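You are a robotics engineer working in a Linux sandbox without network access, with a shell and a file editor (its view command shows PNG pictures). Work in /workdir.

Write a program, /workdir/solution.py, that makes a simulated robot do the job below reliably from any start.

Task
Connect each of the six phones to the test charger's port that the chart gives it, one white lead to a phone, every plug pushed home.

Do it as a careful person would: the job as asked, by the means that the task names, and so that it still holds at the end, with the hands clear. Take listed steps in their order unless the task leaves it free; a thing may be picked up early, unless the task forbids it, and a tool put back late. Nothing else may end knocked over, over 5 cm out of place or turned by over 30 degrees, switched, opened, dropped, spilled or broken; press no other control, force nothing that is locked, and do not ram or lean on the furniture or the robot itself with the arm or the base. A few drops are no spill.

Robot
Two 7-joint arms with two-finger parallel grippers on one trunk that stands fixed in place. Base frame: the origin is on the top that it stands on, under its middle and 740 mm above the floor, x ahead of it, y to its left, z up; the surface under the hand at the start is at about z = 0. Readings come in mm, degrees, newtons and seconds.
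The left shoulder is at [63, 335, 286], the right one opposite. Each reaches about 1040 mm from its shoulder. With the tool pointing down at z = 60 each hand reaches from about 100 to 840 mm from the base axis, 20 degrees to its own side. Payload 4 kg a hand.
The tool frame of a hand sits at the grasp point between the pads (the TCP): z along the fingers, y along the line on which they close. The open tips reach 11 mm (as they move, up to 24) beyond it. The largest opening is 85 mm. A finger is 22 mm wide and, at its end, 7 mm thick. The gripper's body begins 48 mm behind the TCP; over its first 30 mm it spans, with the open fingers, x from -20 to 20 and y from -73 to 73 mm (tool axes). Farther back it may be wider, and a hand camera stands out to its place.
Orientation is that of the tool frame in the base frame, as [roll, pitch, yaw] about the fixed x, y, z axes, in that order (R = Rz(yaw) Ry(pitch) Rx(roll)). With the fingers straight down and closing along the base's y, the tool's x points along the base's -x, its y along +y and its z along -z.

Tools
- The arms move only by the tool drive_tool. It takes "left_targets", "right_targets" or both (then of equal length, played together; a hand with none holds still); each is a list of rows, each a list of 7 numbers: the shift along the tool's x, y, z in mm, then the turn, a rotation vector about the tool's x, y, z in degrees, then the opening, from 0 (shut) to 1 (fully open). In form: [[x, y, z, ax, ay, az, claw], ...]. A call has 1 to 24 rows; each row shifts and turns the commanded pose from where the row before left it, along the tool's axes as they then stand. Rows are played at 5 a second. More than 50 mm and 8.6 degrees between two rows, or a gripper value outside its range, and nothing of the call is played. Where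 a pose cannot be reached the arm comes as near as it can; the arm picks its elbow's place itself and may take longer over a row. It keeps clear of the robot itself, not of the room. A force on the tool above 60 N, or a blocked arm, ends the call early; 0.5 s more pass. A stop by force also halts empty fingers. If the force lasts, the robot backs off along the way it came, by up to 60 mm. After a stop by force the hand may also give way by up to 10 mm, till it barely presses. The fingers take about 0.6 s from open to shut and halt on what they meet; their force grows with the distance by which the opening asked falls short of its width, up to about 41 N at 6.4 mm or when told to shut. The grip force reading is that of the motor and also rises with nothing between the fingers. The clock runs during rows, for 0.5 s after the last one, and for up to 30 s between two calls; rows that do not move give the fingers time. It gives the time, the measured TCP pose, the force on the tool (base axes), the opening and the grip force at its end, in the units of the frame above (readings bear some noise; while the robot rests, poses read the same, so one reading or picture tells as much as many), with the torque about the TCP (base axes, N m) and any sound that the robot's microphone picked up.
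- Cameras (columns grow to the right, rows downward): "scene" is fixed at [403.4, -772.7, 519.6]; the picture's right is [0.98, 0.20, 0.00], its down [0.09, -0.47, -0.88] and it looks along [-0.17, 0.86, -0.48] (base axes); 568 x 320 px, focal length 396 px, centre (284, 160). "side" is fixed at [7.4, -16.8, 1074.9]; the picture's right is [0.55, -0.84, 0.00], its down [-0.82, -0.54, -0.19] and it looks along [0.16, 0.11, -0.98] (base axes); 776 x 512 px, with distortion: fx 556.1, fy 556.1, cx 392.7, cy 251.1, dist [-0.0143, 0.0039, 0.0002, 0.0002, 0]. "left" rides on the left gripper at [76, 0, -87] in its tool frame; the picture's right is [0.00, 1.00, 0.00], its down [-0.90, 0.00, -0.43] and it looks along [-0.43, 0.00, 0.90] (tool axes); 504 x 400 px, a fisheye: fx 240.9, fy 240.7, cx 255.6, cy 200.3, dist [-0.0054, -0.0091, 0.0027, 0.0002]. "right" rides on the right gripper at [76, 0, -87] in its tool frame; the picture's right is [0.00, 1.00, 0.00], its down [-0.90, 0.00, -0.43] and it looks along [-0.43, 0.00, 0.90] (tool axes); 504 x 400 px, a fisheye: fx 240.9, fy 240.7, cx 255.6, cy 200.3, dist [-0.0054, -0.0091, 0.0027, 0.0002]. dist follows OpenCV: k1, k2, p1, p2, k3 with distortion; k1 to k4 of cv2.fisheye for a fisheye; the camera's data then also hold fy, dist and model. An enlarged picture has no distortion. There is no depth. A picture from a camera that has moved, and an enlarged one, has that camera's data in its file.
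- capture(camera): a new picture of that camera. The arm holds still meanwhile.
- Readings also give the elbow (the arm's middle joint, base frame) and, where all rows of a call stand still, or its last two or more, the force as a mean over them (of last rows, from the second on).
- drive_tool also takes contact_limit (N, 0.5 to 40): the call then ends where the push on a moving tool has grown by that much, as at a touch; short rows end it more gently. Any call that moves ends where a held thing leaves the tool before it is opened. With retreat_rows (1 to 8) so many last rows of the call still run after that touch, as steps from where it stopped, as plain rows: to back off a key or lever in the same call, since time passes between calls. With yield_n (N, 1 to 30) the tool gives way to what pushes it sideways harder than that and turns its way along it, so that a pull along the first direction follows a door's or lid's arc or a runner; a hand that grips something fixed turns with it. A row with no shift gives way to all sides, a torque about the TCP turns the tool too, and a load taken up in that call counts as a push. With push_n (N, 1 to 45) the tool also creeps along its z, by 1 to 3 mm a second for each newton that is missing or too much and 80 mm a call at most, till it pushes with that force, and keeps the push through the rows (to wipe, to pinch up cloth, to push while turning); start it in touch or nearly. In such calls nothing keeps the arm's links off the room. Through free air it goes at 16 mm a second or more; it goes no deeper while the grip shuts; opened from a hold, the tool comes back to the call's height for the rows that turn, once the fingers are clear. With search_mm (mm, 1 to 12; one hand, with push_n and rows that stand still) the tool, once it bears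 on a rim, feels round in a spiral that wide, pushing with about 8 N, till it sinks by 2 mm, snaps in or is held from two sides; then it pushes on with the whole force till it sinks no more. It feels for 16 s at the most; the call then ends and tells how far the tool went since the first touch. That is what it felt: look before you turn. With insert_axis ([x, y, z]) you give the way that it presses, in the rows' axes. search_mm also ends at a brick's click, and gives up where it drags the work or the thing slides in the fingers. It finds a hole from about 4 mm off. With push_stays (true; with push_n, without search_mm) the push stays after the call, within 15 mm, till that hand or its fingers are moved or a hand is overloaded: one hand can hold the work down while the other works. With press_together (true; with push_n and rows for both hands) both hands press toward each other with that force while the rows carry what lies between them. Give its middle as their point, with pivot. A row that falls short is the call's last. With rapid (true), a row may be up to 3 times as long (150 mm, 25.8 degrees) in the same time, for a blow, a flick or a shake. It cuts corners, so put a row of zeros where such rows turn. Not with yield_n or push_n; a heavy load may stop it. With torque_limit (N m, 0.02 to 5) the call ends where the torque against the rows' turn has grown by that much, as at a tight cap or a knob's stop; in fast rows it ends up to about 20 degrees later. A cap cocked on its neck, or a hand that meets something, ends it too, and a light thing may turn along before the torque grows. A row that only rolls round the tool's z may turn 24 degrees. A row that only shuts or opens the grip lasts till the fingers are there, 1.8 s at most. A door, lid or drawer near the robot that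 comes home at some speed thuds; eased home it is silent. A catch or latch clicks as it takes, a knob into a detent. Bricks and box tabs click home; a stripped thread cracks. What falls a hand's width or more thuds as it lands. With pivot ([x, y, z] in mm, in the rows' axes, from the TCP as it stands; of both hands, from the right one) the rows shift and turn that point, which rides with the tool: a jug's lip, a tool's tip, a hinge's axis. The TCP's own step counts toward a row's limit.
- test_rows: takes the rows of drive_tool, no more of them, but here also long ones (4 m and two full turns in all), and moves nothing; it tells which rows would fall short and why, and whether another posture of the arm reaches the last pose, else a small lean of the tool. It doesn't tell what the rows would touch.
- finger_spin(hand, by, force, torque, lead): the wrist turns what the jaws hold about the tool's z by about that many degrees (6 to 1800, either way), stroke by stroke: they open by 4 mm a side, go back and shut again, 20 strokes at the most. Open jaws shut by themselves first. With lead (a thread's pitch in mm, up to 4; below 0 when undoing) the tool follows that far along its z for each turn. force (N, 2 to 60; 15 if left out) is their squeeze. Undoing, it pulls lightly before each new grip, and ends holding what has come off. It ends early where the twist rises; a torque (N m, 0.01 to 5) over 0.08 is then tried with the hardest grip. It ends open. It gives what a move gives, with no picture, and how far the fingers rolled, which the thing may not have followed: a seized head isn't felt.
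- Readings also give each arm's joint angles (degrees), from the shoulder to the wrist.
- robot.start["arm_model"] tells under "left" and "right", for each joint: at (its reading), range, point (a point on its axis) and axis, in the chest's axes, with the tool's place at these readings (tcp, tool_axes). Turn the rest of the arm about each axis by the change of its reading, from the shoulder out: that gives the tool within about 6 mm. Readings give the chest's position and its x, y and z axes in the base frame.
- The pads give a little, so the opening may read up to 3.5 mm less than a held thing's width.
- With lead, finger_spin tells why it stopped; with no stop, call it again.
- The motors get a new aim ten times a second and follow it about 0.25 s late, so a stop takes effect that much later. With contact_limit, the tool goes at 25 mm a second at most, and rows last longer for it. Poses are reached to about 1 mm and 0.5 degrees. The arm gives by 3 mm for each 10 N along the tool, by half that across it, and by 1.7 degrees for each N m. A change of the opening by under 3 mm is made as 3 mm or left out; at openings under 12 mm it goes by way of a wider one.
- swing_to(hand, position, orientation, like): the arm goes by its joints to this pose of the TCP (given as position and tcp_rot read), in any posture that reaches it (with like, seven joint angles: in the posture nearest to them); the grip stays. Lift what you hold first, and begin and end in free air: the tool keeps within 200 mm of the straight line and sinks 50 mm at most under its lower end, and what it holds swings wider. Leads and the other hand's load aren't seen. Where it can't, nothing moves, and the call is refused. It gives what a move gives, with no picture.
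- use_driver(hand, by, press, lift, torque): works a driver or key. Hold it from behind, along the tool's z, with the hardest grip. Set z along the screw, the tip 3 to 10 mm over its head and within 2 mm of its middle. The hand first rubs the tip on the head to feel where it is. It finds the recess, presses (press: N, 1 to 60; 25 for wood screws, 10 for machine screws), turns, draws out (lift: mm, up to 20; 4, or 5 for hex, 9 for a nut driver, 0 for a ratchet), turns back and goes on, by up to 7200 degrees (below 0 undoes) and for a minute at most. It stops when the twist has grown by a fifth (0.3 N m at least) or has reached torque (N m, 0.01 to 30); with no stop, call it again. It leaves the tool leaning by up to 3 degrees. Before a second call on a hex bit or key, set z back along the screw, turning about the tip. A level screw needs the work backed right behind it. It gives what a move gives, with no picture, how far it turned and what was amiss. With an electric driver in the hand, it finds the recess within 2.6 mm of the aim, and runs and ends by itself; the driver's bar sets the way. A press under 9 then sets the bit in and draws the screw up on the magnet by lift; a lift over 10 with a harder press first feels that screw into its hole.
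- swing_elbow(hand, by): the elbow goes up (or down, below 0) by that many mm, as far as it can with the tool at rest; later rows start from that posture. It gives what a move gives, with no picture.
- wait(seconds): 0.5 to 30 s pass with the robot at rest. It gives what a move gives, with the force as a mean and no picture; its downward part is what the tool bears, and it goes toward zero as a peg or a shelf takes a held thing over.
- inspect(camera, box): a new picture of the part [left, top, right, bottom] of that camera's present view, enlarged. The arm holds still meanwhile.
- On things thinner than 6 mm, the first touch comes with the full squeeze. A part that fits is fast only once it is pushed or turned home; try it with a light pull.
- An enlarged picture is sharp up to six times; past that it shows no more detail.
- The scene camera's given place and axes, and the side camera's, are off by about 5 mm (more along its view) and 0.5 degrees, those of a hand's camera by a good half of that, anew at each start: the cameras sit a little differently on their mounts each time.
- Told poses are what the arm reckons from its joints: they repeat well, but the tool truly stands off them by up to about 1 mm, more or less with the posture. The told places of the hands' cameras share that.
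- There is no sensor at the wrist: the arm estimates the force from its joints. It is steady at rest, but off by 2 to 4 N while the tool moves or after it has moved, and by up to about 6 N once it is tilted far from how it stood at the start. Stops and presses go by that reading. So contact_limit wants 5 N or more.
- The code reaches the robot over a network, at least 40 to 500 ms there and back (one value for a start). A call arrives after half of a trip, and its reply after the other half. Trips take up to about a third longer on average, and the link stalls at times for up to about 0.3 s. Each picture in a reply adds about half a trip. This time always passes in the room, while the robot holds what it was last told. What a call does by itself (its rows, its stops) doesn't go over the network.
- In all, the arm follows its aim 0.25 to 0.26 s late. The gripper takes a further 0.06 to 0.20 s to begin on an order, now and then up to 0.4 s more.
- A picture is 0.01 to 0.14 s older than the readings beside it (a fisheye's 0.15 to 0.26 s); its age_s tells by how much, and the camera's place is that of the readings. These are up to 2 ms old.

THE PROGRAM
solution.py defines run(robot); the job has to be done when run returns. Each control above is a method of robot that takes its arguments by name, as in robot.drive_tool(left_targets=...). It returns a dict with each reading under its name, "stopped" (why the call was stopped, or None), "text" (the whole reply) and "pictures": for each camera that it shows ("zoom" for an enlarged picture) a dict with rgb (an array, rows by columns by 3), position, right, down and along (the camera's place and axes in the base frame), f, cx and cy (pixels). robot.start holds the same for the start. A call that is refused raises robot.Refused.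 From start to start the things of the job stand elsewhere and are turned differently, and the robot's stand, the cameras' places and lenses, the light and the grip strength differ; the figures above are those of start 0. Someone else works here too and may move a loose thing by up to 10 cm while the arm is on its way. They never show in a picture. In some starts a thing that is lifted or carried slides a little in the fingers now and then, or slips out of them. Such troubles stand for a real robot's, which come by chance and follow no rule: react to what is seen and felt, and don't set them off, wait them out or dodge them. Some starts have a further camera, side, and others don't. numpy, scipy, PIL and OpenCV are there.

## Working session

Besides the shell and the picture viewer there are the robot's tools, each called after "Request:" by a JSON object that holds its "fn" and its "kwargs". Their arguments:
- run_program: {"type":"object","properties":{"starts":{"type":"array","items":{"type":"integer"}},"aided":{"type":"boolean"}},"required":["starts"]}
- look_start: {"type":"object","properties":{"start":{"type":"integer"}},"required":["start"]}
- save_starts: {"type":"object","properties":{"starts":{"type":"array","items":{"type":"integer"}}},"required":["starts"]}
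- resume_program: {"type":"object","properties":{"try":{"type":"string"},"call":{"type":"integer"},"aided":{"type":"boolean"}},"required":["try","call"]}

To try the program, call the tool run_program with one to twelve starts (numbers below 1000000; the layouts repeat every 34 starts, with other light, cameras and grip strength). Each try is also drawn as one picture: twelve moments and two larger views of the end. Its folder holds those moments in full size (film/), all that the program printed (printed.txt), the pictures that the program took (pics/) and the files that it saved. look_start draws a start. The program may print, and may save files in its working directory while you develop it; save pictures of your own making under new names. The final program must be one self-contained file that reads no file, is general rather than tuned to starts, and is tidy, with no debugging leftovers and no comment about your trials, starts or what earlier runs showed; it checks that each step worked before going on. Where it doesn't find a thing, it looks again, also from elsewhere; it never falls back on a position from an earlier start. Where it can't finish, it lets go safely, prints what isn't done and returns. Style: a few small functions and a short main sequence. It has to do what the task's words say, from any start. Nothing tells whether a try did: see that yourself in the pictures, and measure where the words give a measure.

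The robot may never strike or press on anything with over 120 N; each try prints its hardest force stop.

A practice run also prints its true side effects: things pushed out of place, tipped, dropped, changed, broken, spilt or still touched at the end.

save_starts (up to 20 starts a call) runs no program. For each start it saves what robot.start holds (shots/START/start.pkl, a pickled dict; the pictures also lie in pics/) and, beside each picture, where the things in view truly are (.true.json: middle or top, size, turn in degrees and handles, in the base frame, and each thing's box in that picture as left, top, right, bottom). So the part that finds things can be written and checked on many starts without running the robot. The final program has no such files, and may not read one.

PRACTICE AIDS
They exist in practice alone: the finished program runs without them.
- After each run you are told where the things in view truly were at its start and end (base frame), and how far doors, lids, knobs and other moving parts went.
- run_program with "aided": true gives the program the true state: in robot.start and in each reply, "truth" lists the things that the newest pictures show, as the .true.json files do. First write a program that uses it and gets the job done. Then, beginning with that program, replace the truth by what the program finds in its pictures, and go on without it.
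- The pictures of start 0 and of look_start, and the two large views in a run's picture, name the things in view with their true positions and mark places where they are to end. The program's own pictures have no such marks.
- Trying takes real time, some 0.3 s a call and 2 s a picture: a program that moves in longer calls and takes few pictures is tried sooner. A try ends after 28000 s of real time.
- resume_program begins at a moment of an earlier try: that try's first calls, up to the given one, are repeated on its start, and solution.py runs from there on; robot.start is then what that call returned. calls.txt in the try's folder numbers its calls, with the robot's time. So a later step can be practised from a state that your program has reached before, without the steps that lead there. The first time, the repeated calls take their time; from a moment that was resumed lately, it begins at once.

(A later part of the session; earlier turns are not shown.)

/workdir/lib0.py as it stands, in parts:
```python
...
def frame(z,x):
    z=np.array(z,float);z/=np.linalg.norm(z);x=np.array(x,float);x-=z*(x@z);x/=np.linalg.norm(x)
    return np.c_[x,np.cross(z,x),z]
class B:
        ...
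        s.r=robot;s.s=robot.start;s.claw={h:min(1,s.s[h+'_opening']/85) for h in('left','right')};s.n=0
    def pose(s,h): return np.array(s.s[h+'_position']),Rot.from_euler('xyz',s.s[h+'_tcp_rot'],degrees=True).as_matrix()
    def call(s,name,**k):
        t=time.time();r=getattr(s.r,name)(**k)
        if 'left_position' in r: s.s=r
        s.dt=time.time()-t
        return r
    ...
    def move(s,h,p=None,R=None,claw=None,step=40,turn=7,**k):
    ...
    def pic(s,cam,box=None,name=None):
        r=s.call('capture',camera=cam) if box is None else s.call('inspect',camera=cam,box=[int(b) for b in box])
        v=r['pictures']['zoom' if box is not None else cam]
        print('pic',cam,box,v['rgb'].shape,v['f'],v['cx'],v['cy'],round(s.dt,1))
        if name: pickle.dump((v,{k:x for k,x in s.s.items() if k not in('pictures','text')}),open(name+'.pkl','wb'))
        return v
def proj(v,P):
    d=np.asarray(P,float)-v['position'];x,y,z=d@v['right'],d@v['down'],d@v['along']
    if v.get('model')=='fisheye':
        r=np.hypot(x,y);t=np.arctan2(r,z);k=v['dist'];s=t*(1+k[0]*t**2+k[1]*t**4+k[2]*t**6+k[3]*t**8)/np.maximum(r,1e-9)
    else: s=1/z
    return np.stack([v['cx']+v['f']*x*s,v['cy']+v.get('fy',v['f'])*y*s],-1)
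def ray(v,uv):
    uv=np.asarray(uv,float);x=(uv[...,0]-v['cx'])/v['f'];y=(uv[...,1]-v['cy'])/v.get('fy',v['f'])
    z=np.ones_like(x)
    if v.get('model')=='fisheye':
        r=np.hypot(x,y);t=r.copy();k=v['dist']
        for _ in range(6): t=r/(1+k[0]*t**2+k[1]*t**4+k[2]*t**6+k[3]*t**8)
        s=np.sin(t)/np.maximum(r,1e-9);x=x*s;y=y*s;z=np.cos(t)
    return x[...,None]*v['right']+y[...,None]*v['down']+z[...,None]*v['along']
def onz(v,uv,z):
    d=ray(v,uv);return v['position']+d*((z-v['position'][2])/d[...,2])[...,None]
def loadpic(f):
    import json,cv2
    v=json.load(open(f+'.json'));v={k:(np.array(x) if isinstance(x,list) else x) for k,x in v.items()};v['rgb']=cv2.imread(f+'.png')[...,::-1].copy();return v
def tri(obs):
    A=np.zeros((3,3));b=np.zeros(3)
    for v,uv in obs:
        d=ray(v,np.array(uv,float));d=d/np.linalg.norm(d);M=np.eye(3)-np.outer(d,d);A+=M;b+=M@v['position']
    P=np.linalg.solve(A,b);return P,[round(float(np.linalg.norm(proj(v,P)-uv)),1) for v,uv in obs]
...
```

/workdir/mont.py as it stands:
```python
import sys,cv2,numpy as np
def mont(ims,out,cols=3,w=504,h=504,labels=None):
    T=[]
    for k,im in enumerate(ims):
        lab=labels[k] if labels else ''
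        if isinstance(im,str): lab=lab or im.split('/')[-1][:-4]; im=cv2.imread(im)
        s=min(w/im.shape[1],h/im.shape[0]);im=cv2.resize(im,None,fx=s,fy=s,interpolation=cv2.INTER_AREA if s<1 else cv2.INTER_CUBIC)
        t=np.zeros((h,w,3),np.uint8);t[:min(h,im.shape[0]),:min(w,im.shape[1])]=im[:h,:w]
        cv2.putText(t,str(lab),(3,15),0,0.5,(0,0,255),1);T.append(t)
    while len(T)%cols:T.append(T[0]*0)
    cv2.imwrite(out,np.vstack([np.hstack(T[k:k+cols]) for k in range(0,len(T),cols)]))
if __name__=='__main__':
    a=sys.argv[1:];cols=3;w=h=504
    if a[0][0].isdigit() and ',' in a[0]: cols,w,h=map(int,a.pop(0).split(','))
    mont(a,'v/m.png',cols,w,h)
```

View /workdir/v/m.png

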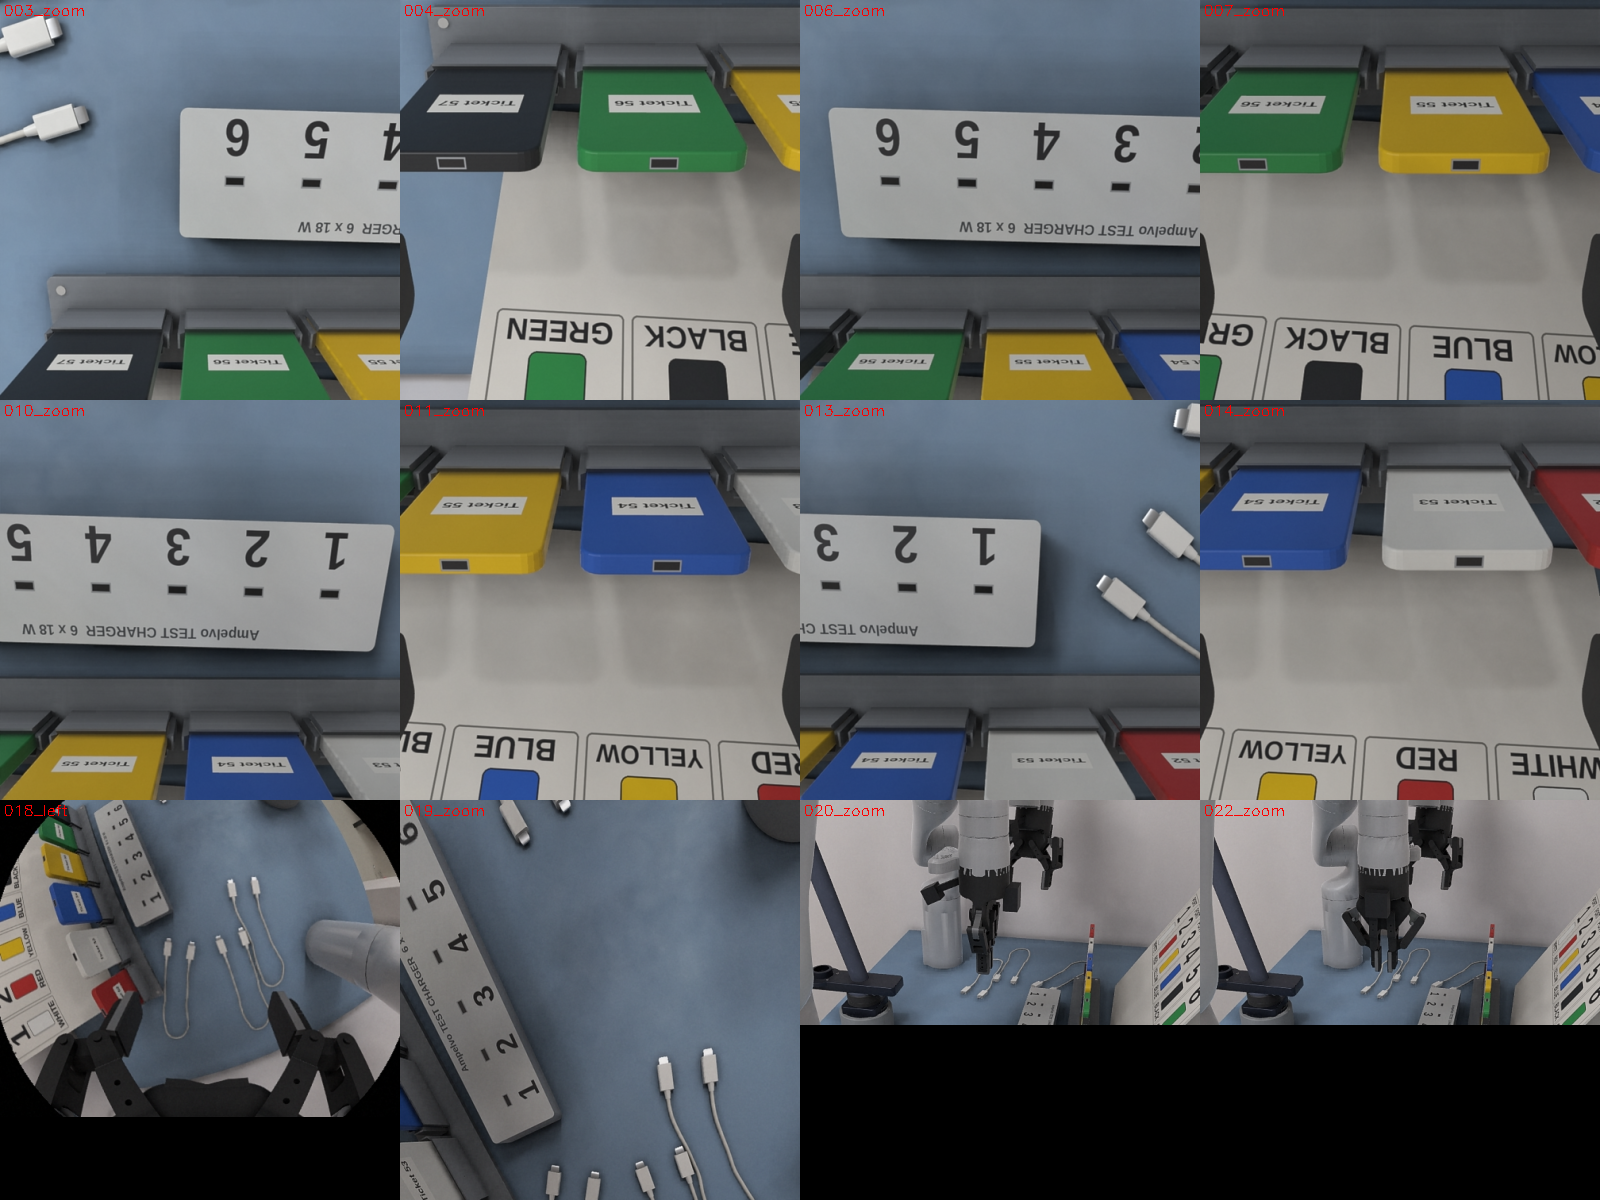

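```bash
cd /workdir; cat > m1.py <<'E'
from lib0 import *
import cv2
L=lambda n:loadpic(f'runs/006_start0/pics/{n:03d}_zoom')
def cen(v,x,y,ox,oy):
    x=(x-ox)*504/400;y=(y-oy)*504/400
    g=v['rgb'].max(2).astype(float);s=int(x),int(y)
    m=(g<g[s[1],s[0]]+18).astype(np.uint8);n,l=cv2.connectedComponents(m);ys,xs=np.nonzero(l==l[s[1],s[0]])
    v['ext']=(xs.min(),xs.max(),ys.min(),ys.max())
    return v,np.array([xs.mean(),ys.mean()])
def T(n,*o):
    o=[cen(L(k),*p) for k,*p in o];P,e=tri(o);v=o[0][0];a,b,c,d=v['ext'];u=o[0][1]
    print(n,P,e,'size',(onz(v,[b+.5,u[1]],P[2])-onz(v,[a-.5,u[1]],P[2]))[1].round(1),(onz(v,[u[0],d+.5],P[2])-onz(v,[u[0],c-.5],P[2]))[0].round(1));return P
T('p6',(3,234,181,0,0),(6,890,181,800,0))
T('p5',(3,311,183,0,0),(6,967,183,800,0),(10,24,586,0,400))
T('p4',(6,1044,185,800,0),(10,101,588,0,400))
T('p3',(6,1120,187,800,0),(10,177,590,0,400),(13,830,586,800,400))
T('p2',(10,253,592,0,400),(13,907,588,800,400))
T('p1',(10,329,594,0,400),(13,983,590,800,400))
T('green',(4,664,163,400,0),(7,1252,164,1200,0))
P=T('yellow',(7,1465,165,1200,0),(11,454,565,400,400))
P=T('blue',(11,667,566,400,400),(14,1256,561,1200,400))
for n,k,p in(('black',4,(452,163,400,0)),('white',14,(1468,561,1200,400))):
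    v,u=cen(L(k),*p);print(n,onz(v,u,P[2]))
k=504/400
for n,p in (('c',(181,108)),('c',(181,236))): print(n,onz(L(3),np.array(p)*k,30))
for n,p in (('c',(240,120)),('c',(236,246))): print(n,onz(L(13),np.array(p)*k,30))
print('rack',onz(L(3),np.array([47,277])*k,6),'phone',[onz(L(7),np.array(p)*k,P[2]) for p in [(180,165),(349,165),(265,155),(265,173)]])
print('swatch',tri([(L(4),np.array([297,360])*k),(L(7),np.array([132,362])*k)]),tri([(L(7),np.array([273,370])*k),(L(11),np.array([110,370])*k)]),tri([(L(11),np.array([248,377])*k),(L(14),np.array([88,373])*k)]))
v=L(20)
def ony(v,uv,y):
    d=ray(v,np.array(uv,float));return v['position']+d*(y-v['position'][1])/d[1]
for n in (20,22): cv2.imwrite(f'v/g{n}.png',cv2.resize(L(n)['rgb'][60:260,150:350,::-1],None,fx=3,fy=3,interpolation=cv2.INTER_CUBIC))
v=L(20);X,Z=np.meshgrid(np.arange(-130,130,.5),np.arange(260,-40,-.5));o=[]
for n in (20,22):
    v=L(n);uv=proj(v,np.stack([X+250,X*0-60,Z+200],-1)).astype(np.float32);im=cv2.remap(v['rgb'][...,::-1],uv[...,0],uv[...,1],cv2.INTER_CUBIC);im=(255*(im/255)**.6).astype(np.uint8)
    for x in range(-120,130,20): cv2.line(im,((x+130)*2,0),((x+130)*2,600),(0,255,0) if x==0 else (0,160,255),1);cv2.putText(im,str(x),((x+130)*2,10),0,.35,(255,0,0))
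    for z in range(-20,260,20): cv2.line(im,(0,(260-z)*2),(520,(260-z)*2),(0,255,0) if z==0 else (0,160,255),1);cv2.putText(im,str(z),(0,(260-z)*2),0,.35,(255,0,0))
    o.append(im)
cv2.imwrite('v/m.png',np.hstack(o))
E
python3 m1.py
```

```text
p6 [329.29 -80.33  36.47] [0.1, 0.1] size 9.1 3.6
p5 [330.47 -37.91  34.91] [0.6, 0.8, 1.0] size 9.2 3.2
p4 [331.55   4.36  32.74] [0.9, 0.9] size 9.3 3.2
p3 [332.27  46.28  38.31] [0.8, 1.7, 1.0] size 9.5 3.2
p2 [333.23  88.55  42.18] [0.8, 0.8] size 9.0 3.2
p1 [334.16 129.76  43.14] [0.8, 0.8] size 9.0 3.6
green [417.26 -75.33 145.49] [0.6, 0.6] size 9.2 3.3
yellow [418.31   4.8  143.77] [0.6, 0.6] size 9.6 3.4
blue [416.96  84.97 146.08] [0.3, 0.3] size 9.2 3.3
black [ 416.73 -154.75  146.08]
white [416.99 164.6  146.08]
c [ 294.34 -109.19   30.  ]
c [ 358.88 -110.17   30.  ]
c [300.25 160.21  30.  ]
c [365.07 160.27  30.  ]
rack [ 387.49 -199.47    6.  ] phone [array([417.53, -27.41, 146.08]), array([417.42,  35.79, 146.08]), array([413.3 ,   4.16, 146.08]), array([420.87,   4.57, 146.08])]
swatch (array([529.02, -52.26, 135.58]), [1.0, 1.0]) (array([537.32,  16.2 , 133.04]), [0.3, 0.3]) (array([539.48,  83.99, 134.79]), [0.4, 0.4])
```

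View /workdir/v/m.png

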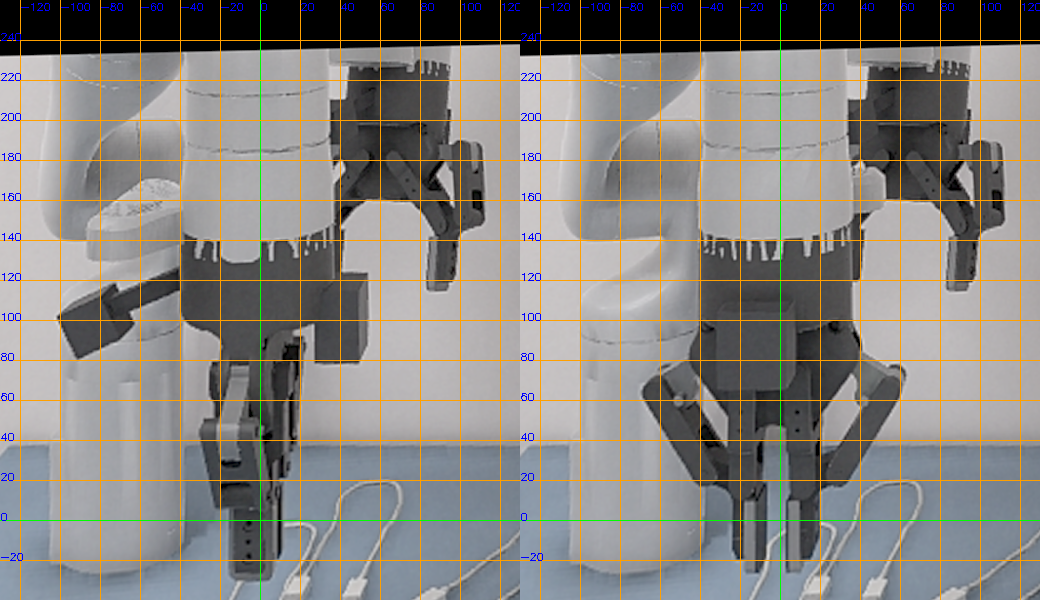

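```bash
cd /workdir
cat > solution.py <<'E'
import sys,os
sys.path.insert(0,'/workdir')
from lib0 import *
def run(robot):
    b=B(robot)
    def zoom(cam,P,w):
        v=b.pic(cam);c=proj(v,P);b.pic(cam,[max(0,c[0]-w),max(0,c[1]-w),c[0]+w,c[1]+w])
    b.move('left',[330,300,330],frame([0,0,-1],[0,-1,0]),claw=.45)
    a=np.array([-np.sin(np.radians(6)),np.cos(np.radians(6)),0])
    c=np.array([227,-77,0])+a*14
    G=frame([0,0,-1],a)
    b.move('right',c+[0,0,60],G,claw=0.35)
    b.move('right',c+[0,0,24.3],G)
    b.move('right',claw=0)
    b.move('right',c+[0,40,150],G)
    be=np.radians(70);A=np.array([0,-np.cos(be),-np.sin(be)]);T=np.array([0,-np.sin(be),np.cos(be)])
    P=np.array([230,130,200.])
    b.move('right',[230,60,200],frame([0,0,-1],[1,0,0]))
    b.move('right',P+14*A+20.3*T,frame(-T,A))
    b.pic('scene',[180,0,380,200])
    b.move('left',P-A*83+T*20,frame(A,T))
    zoom('left',P,50)
    b.move('left',P-A*23,frame(A,T))
    zoom('left',P,50)
    b.move('left',claw=0)
    b.move('right',claw=.3)
    b.move('right',P+34*A+80*T,frame(-T,A))
    zoom('left',P,50);zoom('right',P,50)
    b.pic('scene',[180,0,380,200])
E
```

```text
(no output)
```

Request:
{"fn": "run_program", "kwargs": {"starts": [0]}}

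```text
start 0: the program crashed; ended at 18 s after 23 calls; force stops 0; side effects: none; picture: runs/007_start0/film.png
truly, at the start (base frame, mm): white charging lead middle [184.0, 283.0, 2.0]; charging lead plug middle [154.0, 182.0, 4.0], turned -16.0 degrees; charging lead plug middle [194.0, 170.0, 4.0], turned -16.0 degrees; white charging lead middle [239.0, 362.0, 2.0]; charging lead plug middle [210.0, 256.0, 4.0], turned -4.0 degrees; charging lead plug middle [252.0, 252.0, 4.0], turned -4.0 degrees; white charging lead middle [379.0, 320.0, 2.0]; charging lead plug middle [306.0, 240.0, 4.0], turned -34.0 degrees; charging lead plug middle [341.0, 216.0, 4.0], turned -34.0 degrees; white charging lead middle [82.0, -174.0, 2.0]; charging lead plug middle [97.0, -65.0, 4.0], turned -19.0 degrees; charging lead plug middle [136.0, -79.0, 4.0], turned -19.0 degrees; white charging lead middle [217.0, -187.0, 2.0]; charging lead plug middle [185.0, -81.0, 4.0], turned 6.0 degrees; charging lead plug middle [227.0, -77.0, 4.0], turned 6.0 degrees; white charging lead middle [315.0, -290.0, 2.0]
truly, at the end (base frame, mm): white charging lead middle [184.0, 283.0, 2.0]; charging lead plug middle [154.0, 182.0, 4.0], turned -16.0 degrees; charging lead plug middle [194.0, 170.0, 4.0], turned -16.0 degrees; white charging lead middle [239.0, 362.0, 2.0]; charging lead plug middle [210.0, 256.0, 4.0], turned -4.0 degrees; charging lead plug middle [252.0, 252.0, 4.0], turned -4.0 degrees; white charging lead middle [379.0, 320.0, 2.0]; charging lead plug middle [306.0, 240.0, 4.0], turned -34.0 degrees; charging lead plug middle [341.0, 216.0, 4.0], turned -34.0 degrees; white charging lead middle [82.0, -174.0, 2.0]; charging lead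 plug middle [97.0, -65.0, 4.0], turned -19.0 degrees; charging lead plug middle [136.0, -79.0, 4.0], turned -19.0 degrees; white charging lead middle [244.0, -144.0, 3.0]; charging lead plug middle [170.0, -58.0, 4.0], turned 29.0 degrees; charging lead plug middle [232.0, -32.0, 4.0], turned 19.0 degrees; white charging lead middle [315.0, -290.0, 2.0]
7, 117.4, -175.4] None t 12.6 2.4 []
pic left None (400, 504, 3) 240.9 255.6 200.3 0.9
pic left [np.float64(275.9937783537353), 0, np.float64(375.9937783537353), np.float64(10.663417331847768)] (504, 504, 3) 766.5 -80.3 1134.5 0.7
left to [230.   137.87 221.61] err [128.3  182.43 107.19] 26.81 F [1.4, -1.0, 0.4] open 38.8 0.1 q [53.5, 59.4, 135.8, 105.0, -42.7, 117.4, -175.4] None t 13.5 2.3 []
pic left None (400, 504, 3) 240.9 255.6 200.3 0.8
pic left [np.float64(276.0313477940671), 0, np.float64(376.0313477940671), np.float64(10.739918377966632)] (504, 504, 3) 763.3 -84.1 1132.3 0.8
left to [358.3 320.3 328.8] err [0. 0. 0.] 0.0 F [1.3, -0.9, 0.5] open 0.0 32.8 q [53.5, 59.4, 135.8, 105.0, -42.7, 117.4, -175.4] None t 14.9 2.7 []
right to [226.6 -11.7 157.4] err [0. 0. 0.] 0.0 F [0.1, 0.4, 0.8] open 25.5 0.1 q [67.5, 18.1, 7.0, 116.0, -3.3, 45.7, 23.9] None t 15.9 2.6 []
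right to [230.    43.2  195.41] err [ -3.4  -54.9  -38.01] 173.82 F [0.2, 0.5, 0.8] open 25.5 0.1 q [67.5, 18.1, 7.0, 116.0, -3.3, 45.7, 23.9] None t 17.4 0.9 []
pic left None (400, 504, 3) 240.9 255.6 200.3 0.7
pic left [np.float64(275.9915625468363), 0, np.float64(375.9915625468363), np.float64(10.670960447241612)] (504, 504, 3) 766.5 -80.3 1134.5 0.5
pic right None (400, 504, 3) 240.9 255.6 200.3 0.9
Traceback (most recent call last):
  File "solution.py", line 28, in run
    zoom('left',P,50);zoom('right',P,50)
                      ~~~~^^^^^^^^^^^^^^
  File "solution.py", line 7, in zoom
    v=b.pic(cam);c=proj(v,P);b.pic(cam,[max(0,c[0]-w),max(0,c[1]-w),c[0]+w,c[1]+w])
                             ~~~~~^^^^^^^^^^^^^^^^^^^^^^^^^^^^^^^^^^^^^^^^^^^^^^^^^
  File "/workdir/lib0.py", line 34, in pic
    r=s.call('capture',camera=cam) if box is None else s.call('inspect',camera=cam,box=[int(b) for b in box])
                                                       ~~~~~~^^^^^^^^^^^^^^^^^^^^^^^^^^^^^^^^^^^^^^^^^^^^^^^^
  File "/workdir/lib0.py", line 12, in call
    t=time.time();r=getattr(s.r,name)(**k)
                    ~~~~~~~~~~~~~~~~~^^^^^
Refused: -75 is not a number from 0 to 400
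```

```bash
cd /workdir; grep -v ^pic runs/007_start0/printed.txt | head -9; python3 mont.py 5,380,380 $(ls runs/007_start0/pics/*.png | grep -v 000_)
```

```text
left to [330 300 330] err [28.1 20.4 -0.9] 17.51 F [1.3, -1.0, 0.5] open 38.8 0.1 q [53.5, 59.4, 136.0, 105.1, -42.7, 117.4, -175.4] None t 2.8 2.4 []
right to [225.54 -63.08  60.  ] err [ 0.76 -0.42 -0.2 ] 0.17 F [0.2, 1.5, 0.4] open 30.1 0.0 q [61.1, 27.3, 4.1, 130.2, -4.5, 22.7, 42.6] None t 5.7 2.2 []
right to [225.54 -63.08  24.3 ] err [-0.54  0.28 -0.3 ] 0.24 F [-0.9, 1.3, 1.6] open 30.1 0.0 q [60.0, 33.4, 2.5, 131.3, -5.1, 15.5, 43.1] None t 6.5 0.8 []
right to [225.  -62.8  24. ] err [0.1 0.2 0.4] 0.14 F [-0.4, 2.0, 0.7] open 12.9 41.2 q [60.0, 33.3, 2.5, 131.4, -5.1, 15.5, 43.1] None t 7.5 1.1 []
right to [225.54 -23.08 150.  ] err [-0.54 -0.02  0.9 ] 0.14 F [0.8, -0.9, -0.1] open 12.9 40.8 q [65.1, 17.9, 4.4, 118.0, -1.9, 44.2, 36.6] None t 9.0 4.9 []
right to [230  60 200] err [ -3.3 -71.7 -42.6] 82.4 F [0.1, 0.4, 0.6] open 12.9 40.9 q [67.5, 18.1, 7.0, 116.0, -3.4, 45.7, 23.9] None t 10.1 3.7 []
right to [230.   106.14 193.79] err [  -3.4  -117.84  -36.39] 173.82 F [0.3, 0.5, 0.8] open 12.9 40.9 q [67.5, 18.1, 7.0, 116.0, -3.3, 45.7, 23.9] None t 11.7 2.3 []
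left to [230.   139.59 284.83] err [128.3  180.71  43.97] 26.81 F [1.3, -1.0, 0.5] open 38.8 0.1 q [53.5, 59.4, 135.8, 105.0, -42.7, 117.4, -175.4] None t 12.6 2.4 []
left to [230.   137.87 221.61] err [128.3  182.43 107.19] 26.81 F [1.4, -1.0, 0.4] open 38.8 0.1 q [53.5, 59.4, 135.8, 105.0, -42.7, 117.4, -175.4] None t 13.5 2.3 []
```

View /workdir/v/m.png

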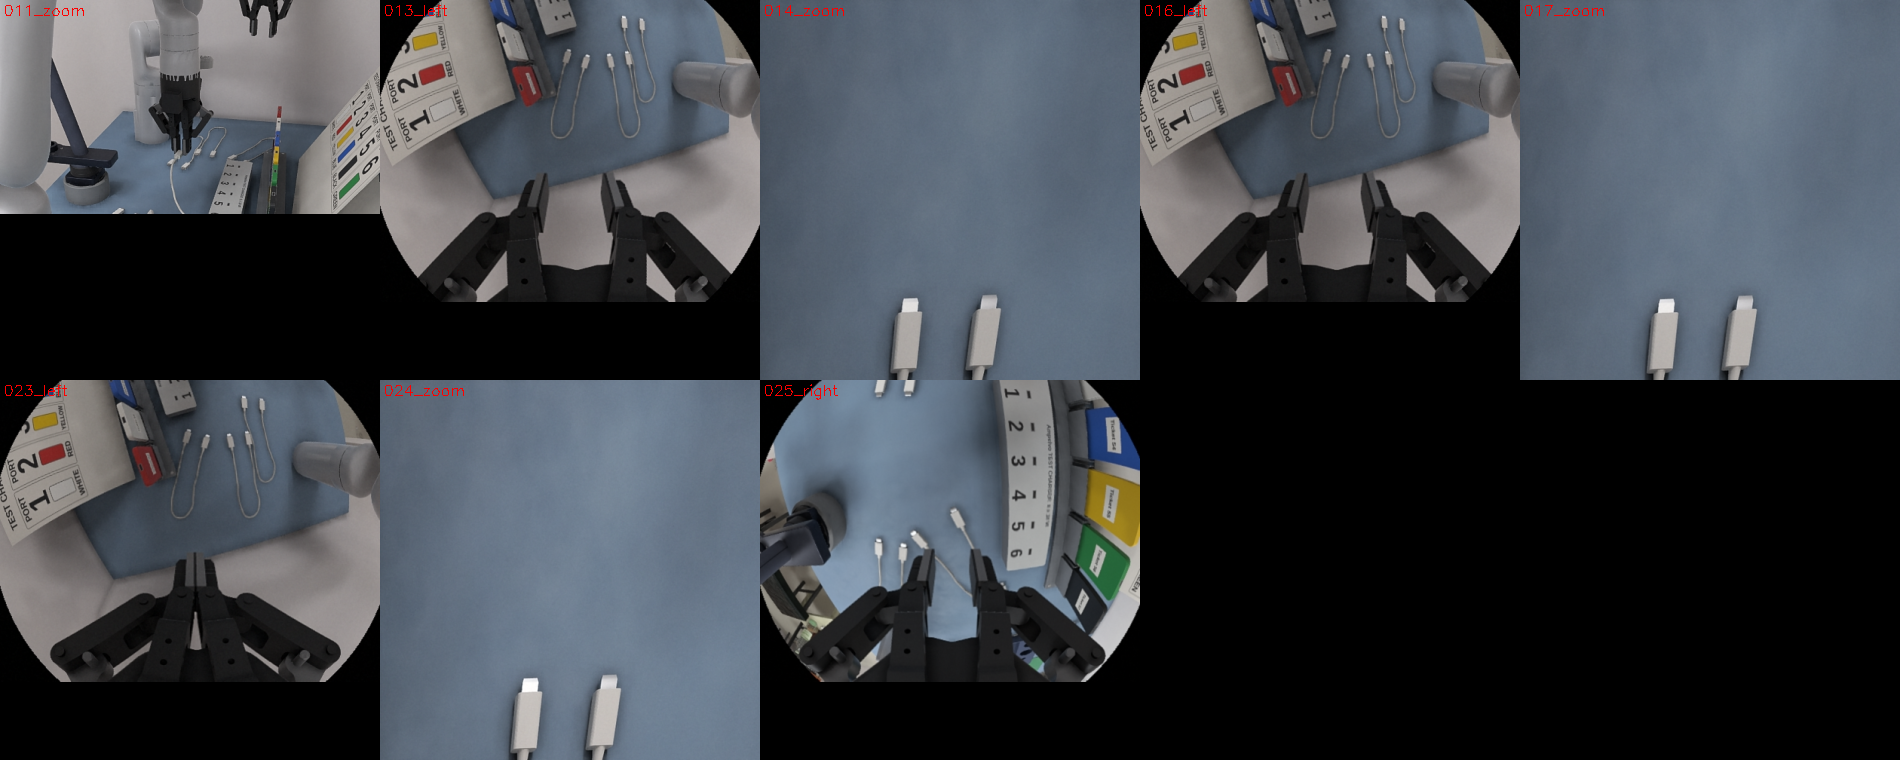

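```bash
cd /workdir
cat >> lib0.py <<'E'
SH={'left':np.array([60,335,286.]),'right':np.array([60,-335,286.])}
SG={'left':np.array([-1,1,1,1,1,1,1]),'right':np.array([1,1,-1,1,-1,1,-1])}
LIM=np.array([175,126,175,145,175,117,175.])
U,F,W=421.,314.5,309.5
def zyz(M): return np.arctan2(M[1,2],M[0,2]),np.arccos(np.clip(M[2,2],-1,1)),np.arctan2(M[2,1],-M[2,0])
def ik(h,p,R,sw=0):
    w=np.array(p,float)-W*R[:,2]-SH[h];d=np.linalg.norm(w)
    if not abs(U-F)<d<U+F: return None
    e=w/d;up=np.array([0,0,1.])-e*e[2];up/=np.linalg.norm(up);s=np.radians(sw)
    n=up*np.cos(s)+np.cross(up,e)*np.sin(s)
    c=(U*U+d*d-F*F)/(2*d);el=e*c+n*np.sqrt(U*U-c*c)
    z=el/U;f=(w-el)/F;x=f-z*(f@z);x/=np.linalg.norm(x);M=np.c_[x,np.cross(z,x),z]
    q4=np.arccos(f@z);M4=M@Rot.from_euler('y',q4).as_matrix()
    u=np.degrees([*zyz(M),q4,*zyz(M4.T@R@np.diag([-1,-1,1]))])
    return u*SG[h],el+SH[h]
E
cat > k1.py <<'E'
from lib0 import *
np.set_printoptions(precision=0)
print(ik('right',[230,-78,60],frame([0,0,-1],[0,1,0])),ik('left',[483.5,399.7,330],frame([0,0,-1],[-1,0,0]),-30))
for be in (60,70,80):
  be=np.radians(be);A=np.array([0,-np.cos(be),-np.sin(be)]);T=np.array([0,-np.sin(be),np.cos(be)])
  for P in ([230,100,200],[230,160,200],[260,130,200],[230,280,200],[260,280,220]):
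    P=np.array(P,float);print(np.degrees(be).round(),P,'R',ik('right',P+14*A+20*T,frame(-T,-A)),'L',ik('left',P-23*A,frame(A,T)))
for y in (-80,100,250,335,400,480):
  for sw in (-30,0,30): print(y,sw,ik('left',[320,y,71],frame([0,0,-1],[-1,0,0]),sw))
E
python3 k1.py | sed 's/array//g'
```

```text
(([ 57.,  27.,   0., 131.,  -0.,  22.,  33.]), ([ 165., -176.,  661.])) (([  32.,   26.,   63.,   83.,  -23.,   85., -149.]), ([214., 239., 666.]))
60.0 [230. 100. 200.] R (([  40.,   26.,   -0.,  147., -127.,   56.,  174.]), ([ 201., -217.,  665.])) L (([-158.,    6.,  180.,  140.,  -43.,   43.,   99.]), ([ 19., 352., 705.]))
60.0 [230. 160. 200.] R (([  50.,   28.,   -0.,  140., -134.,   51.,  169.]), ([ 185., -186.,  659.])) L (([-177.,    8.,  180.,  141.,  -39.,   52.,  113.]), ([  1., 338., 703.]))
60.0 [260. 130. 200.] R (([  41.,   28.,   -0.,  140., -124.,   52.,  168.]), ([ 207., -208.,  659.])) L (([-169.,    3.,  180.,  137.,  -41.,   48.,  108.]), ([ 38., 339., 706.]))
60.0 [230. 280. 200.] R (([  62.,   33.,   -0.,  122., -140.,   39.,  162.]), ([ 168., -130.,  638.])) L (([ 147.,    3., -180.,  137.,  -27.,   66.,  139.]), ([ 41., 322., 706.]))
60.0 [260. 280. 220.] R (([  58.,   32.,   -0.,  118., -130.,   37.,  154.]), ([ 176., -147.,  644.])) L (([151.,   2., 180., 131., -28.,  69., 133.]), ([ 47., 328., 707.]))
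70.0 [230. 100. 200.] R (([  35.,   40.,   -0.,  151., -128.,   77., -170.]), ([ 282., -178.,  608.])) L (([-144.,    5., -180.,  133.,  -24.,   43.,   71.]), ([ 28., 358., 705.]))
70.0 [230. 160. 200.] R (([  47.,   39.,   -0.,  144., -137.,   72., -178.]), ([ 241., -142.,  614.])) L (([-160.,   10.,  180.,  137.,  -25.,   49.,   86.]), ([ -7., 359., 701.]))
70.0 [260. 130. 200.] R (([  37.,   39.,   -0.,  144., -128.,   72., -178.]), ([ 271., -176.,  614.])) L (([-155.,    4.,  180.,  132.,  -25.,   46.,   82.]), ([ 35., 347., 706.]))
70.0 [230. 280. 200.] R (([  61.,   41.,   -0.,  126., -147.,   59.,  172.]), ([195., -97., 606.])) L (([161.,  10., 180., 137., -22.,  62., 121.]), ([ -8., 311., 701.]))
70.0 [260. 280. 220.] R (([  56.,   38.,    0.,  123., -140.,   55.,  167.]), ([ 204., -119.,  617.])) L (([164.,   8., 180., 130., -21.,  65., 117.]), ([  7., 319., 703.]))
80.0 [230. 100. 200.] R (([  32.,   56.,    0.,  152., -123.,   95., -157.]), ([ 355., -148.,  521.])) L (([-134.,    2., -180.,  127.,   -9.,   48.,   50.]), ([ 51., 344., 707.]))
80.0 [230. 160. 200.] R (([  45.,   52.,    0.,  145., -135.,   92., -168.]), ([ 297., -101.,  544.])) L (([-145.,    7.,  180.,  131.,  -11.,   51.,   62.]), ([ 15., 366., 704.]))
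80.0 [260. 130. 200.] R (([  35.,   52.,   -0.,  144., -126.,   90., -167.]), ([ 333., -146.,  545.])) L (([-144.,    1., -180.,  126.,  -11.,   50.,   60.]), ([ 52., 341., 707.]))
80.0 [230. 280. 200.] R (([  59.,   50.,   -0.,  128., -149.,   78.,  179.]), ([223., -58., 558.])) L (([179.,  13., 180., 136., -12.,  58.,  97.]), ([-35., 333., 696.]))
80.0 [260. 280. 220.] R (([  55.,   47.,   -0.,  125., -144.,   73.,  175.]), ([235., -83., 575.])) L (([ 179.,   10., -180.,  129.,  -11.,   62.,   96.]), ([-15., 334., 700.]))
-80 -30 (([ 83.,  47.,  42.,  96., -38.,  52., 154.]), ([ 96.,  29., 573.]))
-80 0 (([ 58.,  40.,   0.,  96.,  -0.,  44., 122.]), ([204., 105., 607.]))
-80 30 (([ 33.,  47., -42.,  96.,  38.,  52.,  90.]), ([320., 169., 573.]))
100 -30 (([  78.,   38.,   51.,  123.,  -47.,   41., -175.]), ([114.,  80., 617.]))
100 0 (([ 42.,  28.,   0., 123.,   0.,  29., 138.]), ([208., 201., 657.]))
100 30 (([  6.,  38., -51., 123.,  47.,  41.,  90.]), ([319., 307., 617.]))
250 -30 (([  60.,   34.,   58.,  137.,  -53.,   36., -140.]), ([178., 131., 635.]))
250 0 (([ 18.,  23.,   0., 137.,   0.,  21., 162.]), ([214., 285., 675.]))
250 30 (([-24.,  34., -58., 137.,  53.,  36., 104.]), ([276., 430., 635.]))
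335 -30 (([  43.,   33.,   59.,  139.,  -55.,   35., -120.]), ([230., 178., 638.]))
335 0 (([ -0.,  22.,   0., 139.,   0.,  19., 180.]), ([216., 335., 677.]))
335 30 (([-43.,  33., -59., 139.,  55.,  35., 120.]), ([230., 492., 638.]))
400 -30 (([  28.,   34.,   58.,  138.,  -54.,   36., -107.]), ([266., 225., 636.]))
400 0 (([ -14.,   22.,    0.,  138.,    0.,   20., -166.]), ([215., 374., 676.]))
400 30 (([-56.,  34., -58., 138.,  54.,  36., 135.]), ([190., 530., 636.]))
480 -30 (([ 11.,  35.,  56., 132., -51.,  38., -96.]), ([299., 289., 630.]))
480 0 (([ -29.,   24.,    0.,  132.,    0.,   23., -151.]), ([212., 420., 670.]))
480 30 (([-69.,  35., -56., 132.,  51.,  38., 155.]), ([147., 562., 630.]))
```

```bash
cd /workdir; cat >> lib0.py <<'E'
def branches(q):
    out=[]
    for a in (0,1):
        for b in (0,1):
            r=q.copy()
            if a: r[0]+=180;r[1]*=-1;r[2]+=180
            if b: r[4]+=180;r[5]*=-1;r[6]+=180
            out.append((r+180)%360-180)
    return out
def swing(b,h,p,R,sw=0):
    q0=np.array(b.s[h+'_joint angles']);q,_=ik(h,p,R,sw)
    q=min(branches(q),key=lambda r:np.abs(r-q0).sum()*.3+np.abs(r[[0,2,4,6]]).sum())
    r=b.call('swing_to',hand=h,position=[float(x) for x in p],orientation=[float(x) for x in Rot.from_matrix(R).as_euler('xyz',degrees=True)],like=[float(x) for x in q])
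    p1,R1=b.pose(h)
    print(h,'swing',np.array(p),'err',p1-p,round(np.degrees(Rot.from_matrix(R1.T@R).magnitude()),2),'like',q.round(),'q',r[h+'_joint angles'],r['stopped'],'t',r['clock'],round(b.dt,1))
def zoom(b,cam,P,w):
    v=b.pic(cam);c=np.clip(proj(v,P),w,[504-w,400-w]);return b.pic(cam,[c[0]-w,c[1]-w,c[0]+w,c[1]+w])
E
sed -i "s/^        print('pic'.*$//" lib0.py
cat > solution.py <<'E'
import sys,os
sys.path.insert(0,'/workdir')
from lib0 import *
def run(robot):
    b=B(robot)
    swing(b,'left',[330,250,330],frame([0,0,-1],[0,-1,0]))
    b.move('left',claw=.45)
    a=np.array([-np.sin(np.radians(6)),np.cos(np.radians(6)),0])
    c=np.array([227,-77,0])+a*14
    G=frame([0,0,-1],-a)
    b.move('right',[250,-60,250])
    swing(b,'right',c+[0,0,120],G)
    b.move('right',c+[0,0,24.3],G,claw=.35)
    b.move('right',claw=0)
    zoom(b,'right',c,50)
    b.move('right',c+[0,40,150],G)
    be=np.radians(70);A=np.array([0,-np.cos(be),-np.sin(be)]);T=np.array([0,-np.sin(be),np.cos(be)])
    P=np.array([250,150,200.])
    swing(b,'left',[330,330,400],frame([0,0,-1],[0,-1,0]))
    swing(b,'right',P+14*A+20.3*T,frame(-T,-A))
    b.pic('scene',[180,0,380,200])
    swing(b,'left',P-A*103,frame(A,T))
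    zoom(b,'left',P,50)
    b.move('left',P-A*23,frame(A,T))
    zoom(b,'left',P,50)
    b.move('left',claw=0)
    b.move('right',claw=.3)
    b.move('right',P+54*A+60*T,frame(-T,-A))
    zoom(b,'left',P,50);zoom(b,'right',P,50)
    b.pic('scene',[180,0,380,200])
E
```

```text
(no output)
```

Request:
{"fn": "run_program", "kwargs": {"starts": [0]}}

```text
start 0: the program ran to its end; ended at 57 s after 26 calls; force stops 0; side effects: cr lead4 b is still touched; cr lead4 is still touched; picture: runs/008_start0/film.png
truly, at the start (base frame, mm): white charging lead middle [184.0, 283.0, 2.0]; charging lead plug middle [154.0, 182.0, 4.0], turned -16.0 degrees; charging lead plug middle [194.0, 170.0, 4.0], turned -16.0 degrees; white charging lead middle [239.0, 362.0, 2.0]; charging lead plug middle [210.0, 256.0, 4.0], turned -4.0 degrees; charging lead plug middle [252.0, 252.0, 4.0], turned -4.0 degrees; white charging lead middle [379.0, 320.0, 2.0]; charging lead plug middle [306.0, 240.0, 4.0], turned -34.0 degrees; charging lead plug middle [341.0, 216.0, 4.0], turned -34.0 degrees; white charging lead middle [82.0, -174.0, 2.0]; charging lead plug middle [97.0, -65.0, 4.0], turned -19.0 degrees; charging lead plug middle [136.0, -79.0, 4.0], turned -19.0 degrees; white charging lead middle [217.0, -187.0, 2.0]; charging lead plug middle [185.0, -81.0, 4.0], turned 6.0 degrees; charging lead plug middle [227.0, -77.0, 4.0], turned 6.0 degrees; white charging lead middle [315.0, -290.0, 2.0]
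truly, at the end (base frame, mm): white charging lead middle [184.0, 283.0, 2.0]; charging lead plug middle [154.0, 182.0, 4.0], turned -16.0 degrees; charging lead plug middle [194.0, 170.0, 4.0], turned -16.0 degrees; white charging lead middle [239.0, 362.0, 2.0]; charging lead plug middle [210.0, 256.0, 4.0], turned -4.0 degrees; charging lead plug middle [252.0, 252.0, 4.0], turned -4.0 degrees; white charging lead middle [379.0, 320.0, 2.0]; charging lead plug middle [306.0, 240.0, 4.0], turned -34.0 degrees; charging lead plug middle [341.0, 216.0, 4.0], turned -34.0 degrees; white charging lead middle [82.0, -174.0, 2.0]; charging lead plug middle [97.0, -65.0, 4.0], turned -19.0 degrees; charging lead plug middle [136.0, -79.0, 4.0], turned -19.0 degrees; white charging lead middle [313.0, 133.0, 107.0]; charging lead plug middle [381.0, -5.0, 12.0], turned -85.0 degrees; charging lead plug middle [250.0, 150.0, 199.0], turned 179.0 degrees; white charging lead middle [315.0, -290.0, 2.0]
left swing [330 250 330] err [ 0.1 -0.3  0. ] 0.22 like [ 17.  -3.   0. 106.   0.  78.  73.] q [17.9, -3.7, 1.7, 105.8, -0.1, 77.7, 73.8] None t 12.0 9.2
left to [330.1 249.7 330. ] err [0.  0.1 0.1] 0.0 F [-0.9, -0.1, 0.7] open 38.8 0.1 q [17.9, -3.7, 1.7, 105.8, -0.1, 77.7, 73.8] None t 13.3 1.4 []
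right to [250 -60 250] err [ 0.1  0.  -0.1] 0.32 F [1.9, 1.7, 0.1] open 85.0 0.1 q [35.3, 7.9, -22.0, 109.9, 3.5, 62.6, 121.3] None t 15.1 1.4 []
right swing [225.54 -63.08 120.  ] err [0.16 0.48 0.2 ] 0.3 like [  59.   19.    0.  126.    0.   36. -143.] q [59.5, 18.2, 2.1, 126.2, -1.4, 35.7, -140.1] None t 29.0 11.3
right to [225.54 -63.08  24.3 ] err [ 0.36 -0.52 -0.4 ] 0.3 F [-1.1, -0.1, 1.9] open 30.1 0.1 q [59.4, 33.4, 1.9, 131.4, -3.2, 15.2, -138.9] None t 30.2 1.2 []
right to [225.9 -63.6  23.9] err [-0.2 -0.2  0.8] 0.1 F [-0.3, 1.1, 2.0] open 12.9 40.6 q [59.4, 33.3, 1.8, 131.5, -3.2, 15.3, -138.9] None t 31.3 1.8 []
right to [225.54 -23.08 150.  ] err [-0.44 -0.02 -0.8 ] 0.24 F [0.7, 1.3, 0.8] open 12.9 40.5 q [63.6, 18.1, 2.4, 118.1, -0.8, 43.9, -144.9] None t 32.9 4.2 []
left swing [330 330 400] err [0.1 0.6 0. ] 0.37 like [ 1. -6.  0. 95.  0. 91. 89.] q [3.0, -6.3, 3.2, 95.3, 0.1, 90.8, 90.1] None t 34.5 5.0
right swing [250.   126.14 193.79] err [-0.1  -0.04 -0.59] 0.21 like [ 42.  39.   0. 143.  48. -71.   1.] q [40.9, 38.8, 0.1, 143.4, 48.5, -71.4, 1.6] None t 45.4 36.7
left swing [250.   185.23 296.79] err [-0.2  -0.23 -0.09] 0.11 like [ 13. -14.   0. 124. -21.  67.  85.] q [12.7, -14.0, 1.1, 123.8, -21.0, 67.5, 86.0] None t 47.5 3.9
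left to [250.   157.87 221.61] err [ 0.2   0.13 -0.31] 0.22 F [-0.7, -0.8, 2.0] open 38.8 0.2 q [15.7, -6.4, -3.0, 133.9, -25.7, 48.9, 87.8] None t 48.8 2.5 []
left to [250.2 158.  221.3] err [0.  0.2 0.2] 0.19 F [-0.2, -0.7, 1.7] open 13.3 40.4 q [15.7, -6.6, -3.0, 134.0, -25.7, 48.9, 87.9] None t 50.2 5.6 []
right to [250.1 125.9 194. ] err [0. 0. 0.] 0.0 F [-2.6, 3.4, -0.9] open 25.9 0.0 q [40.9, 38.6, 0.1, 143.4, 48.5, -71.3, 1.5] None t 51.1 4.7 []
right to [250.    75.15 169.78] err [ 1.8  17.75  7.92] 0.41 F [-2.2, 3.5, 1.5] open 25.5 0.1 q [-11.5, 87.0, -82.5, 145.1, -17.6, -44.0, 101.3] None t 56.4 23.3 []
```

```bash
cd /workdir; head -7 runs/008_start0/printed.txt; python3 mont.py 4,400,400 $(ls runs/008_start0/pics/*.png | grep -v 000_)
```

```text
left swing [330 250 330] err [ 0.1 -0.3  0. ] 0.22 like [ 17.  -3.   0. 106.   0.  78.  73.] q [17.9, -3.7, 1.7, 105.8, -0.1, 77.7, 73.8] None t 12.0 9.2
left to [330.1 249.7 330. ] err [0.  0.1 0.1] 0.0 F [-0.9, -0.1, 0.7] open 38.8 0.1 q [17.9, -3.7, 1.7, 105.8, -0.1, 77.7, 73.8] None t 13.3 1.4 []
right to [250 -60 250] err [ 0.1  0.  -0.1] 0.32 F [1.9, 1.7, 0.1] open 85.0 0.1 q [35.3, 7.9, -22.0, 109.9, 3.5, 62.6, 121.3] None t 15.1 1.4 []
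right swing [225.54 -63.08 120.  ] err [0.16 0.48 0.2 ] 0.3 like [  59.   19.    0.  126.    0.   36. -143.] q [59.5, 18.2, 2.1, 126.2, -1.4, 35.7, -140.1] None t 29.0 11.3
right to [225.54 -63.08  24.3 ] err [ 0.36 -0.52 -0.4 ] 0.3 F [-1.1, -0.1, 1.9] open 30.1 0.1 q [59.4, 33.4, 1.9, 131.4, -3.2, 15.2, -138.9] None t 30.2 1.2 []
right to [225.9 -63.6  23.9] err [-0.2 -0.2  0.8] 0.1 F [-0.3, 1.1, 2.0] open 12.9 40.6 q [59.4, 33.3, 1.8, 131.5, -3.2, 15.3, -138.9] None t 31.3 1.8 []
right to [225.54 -23.08 150.  ] err [-0.44 -0.02 -0.8 ] 0.24 F [0.7, 1.3, 0.8] open 12.9 40.5 q [63.6, 18.1, 2.4, 118.1, -0.8, 43.9, -144.9] None t 32.9 4.2 []
```

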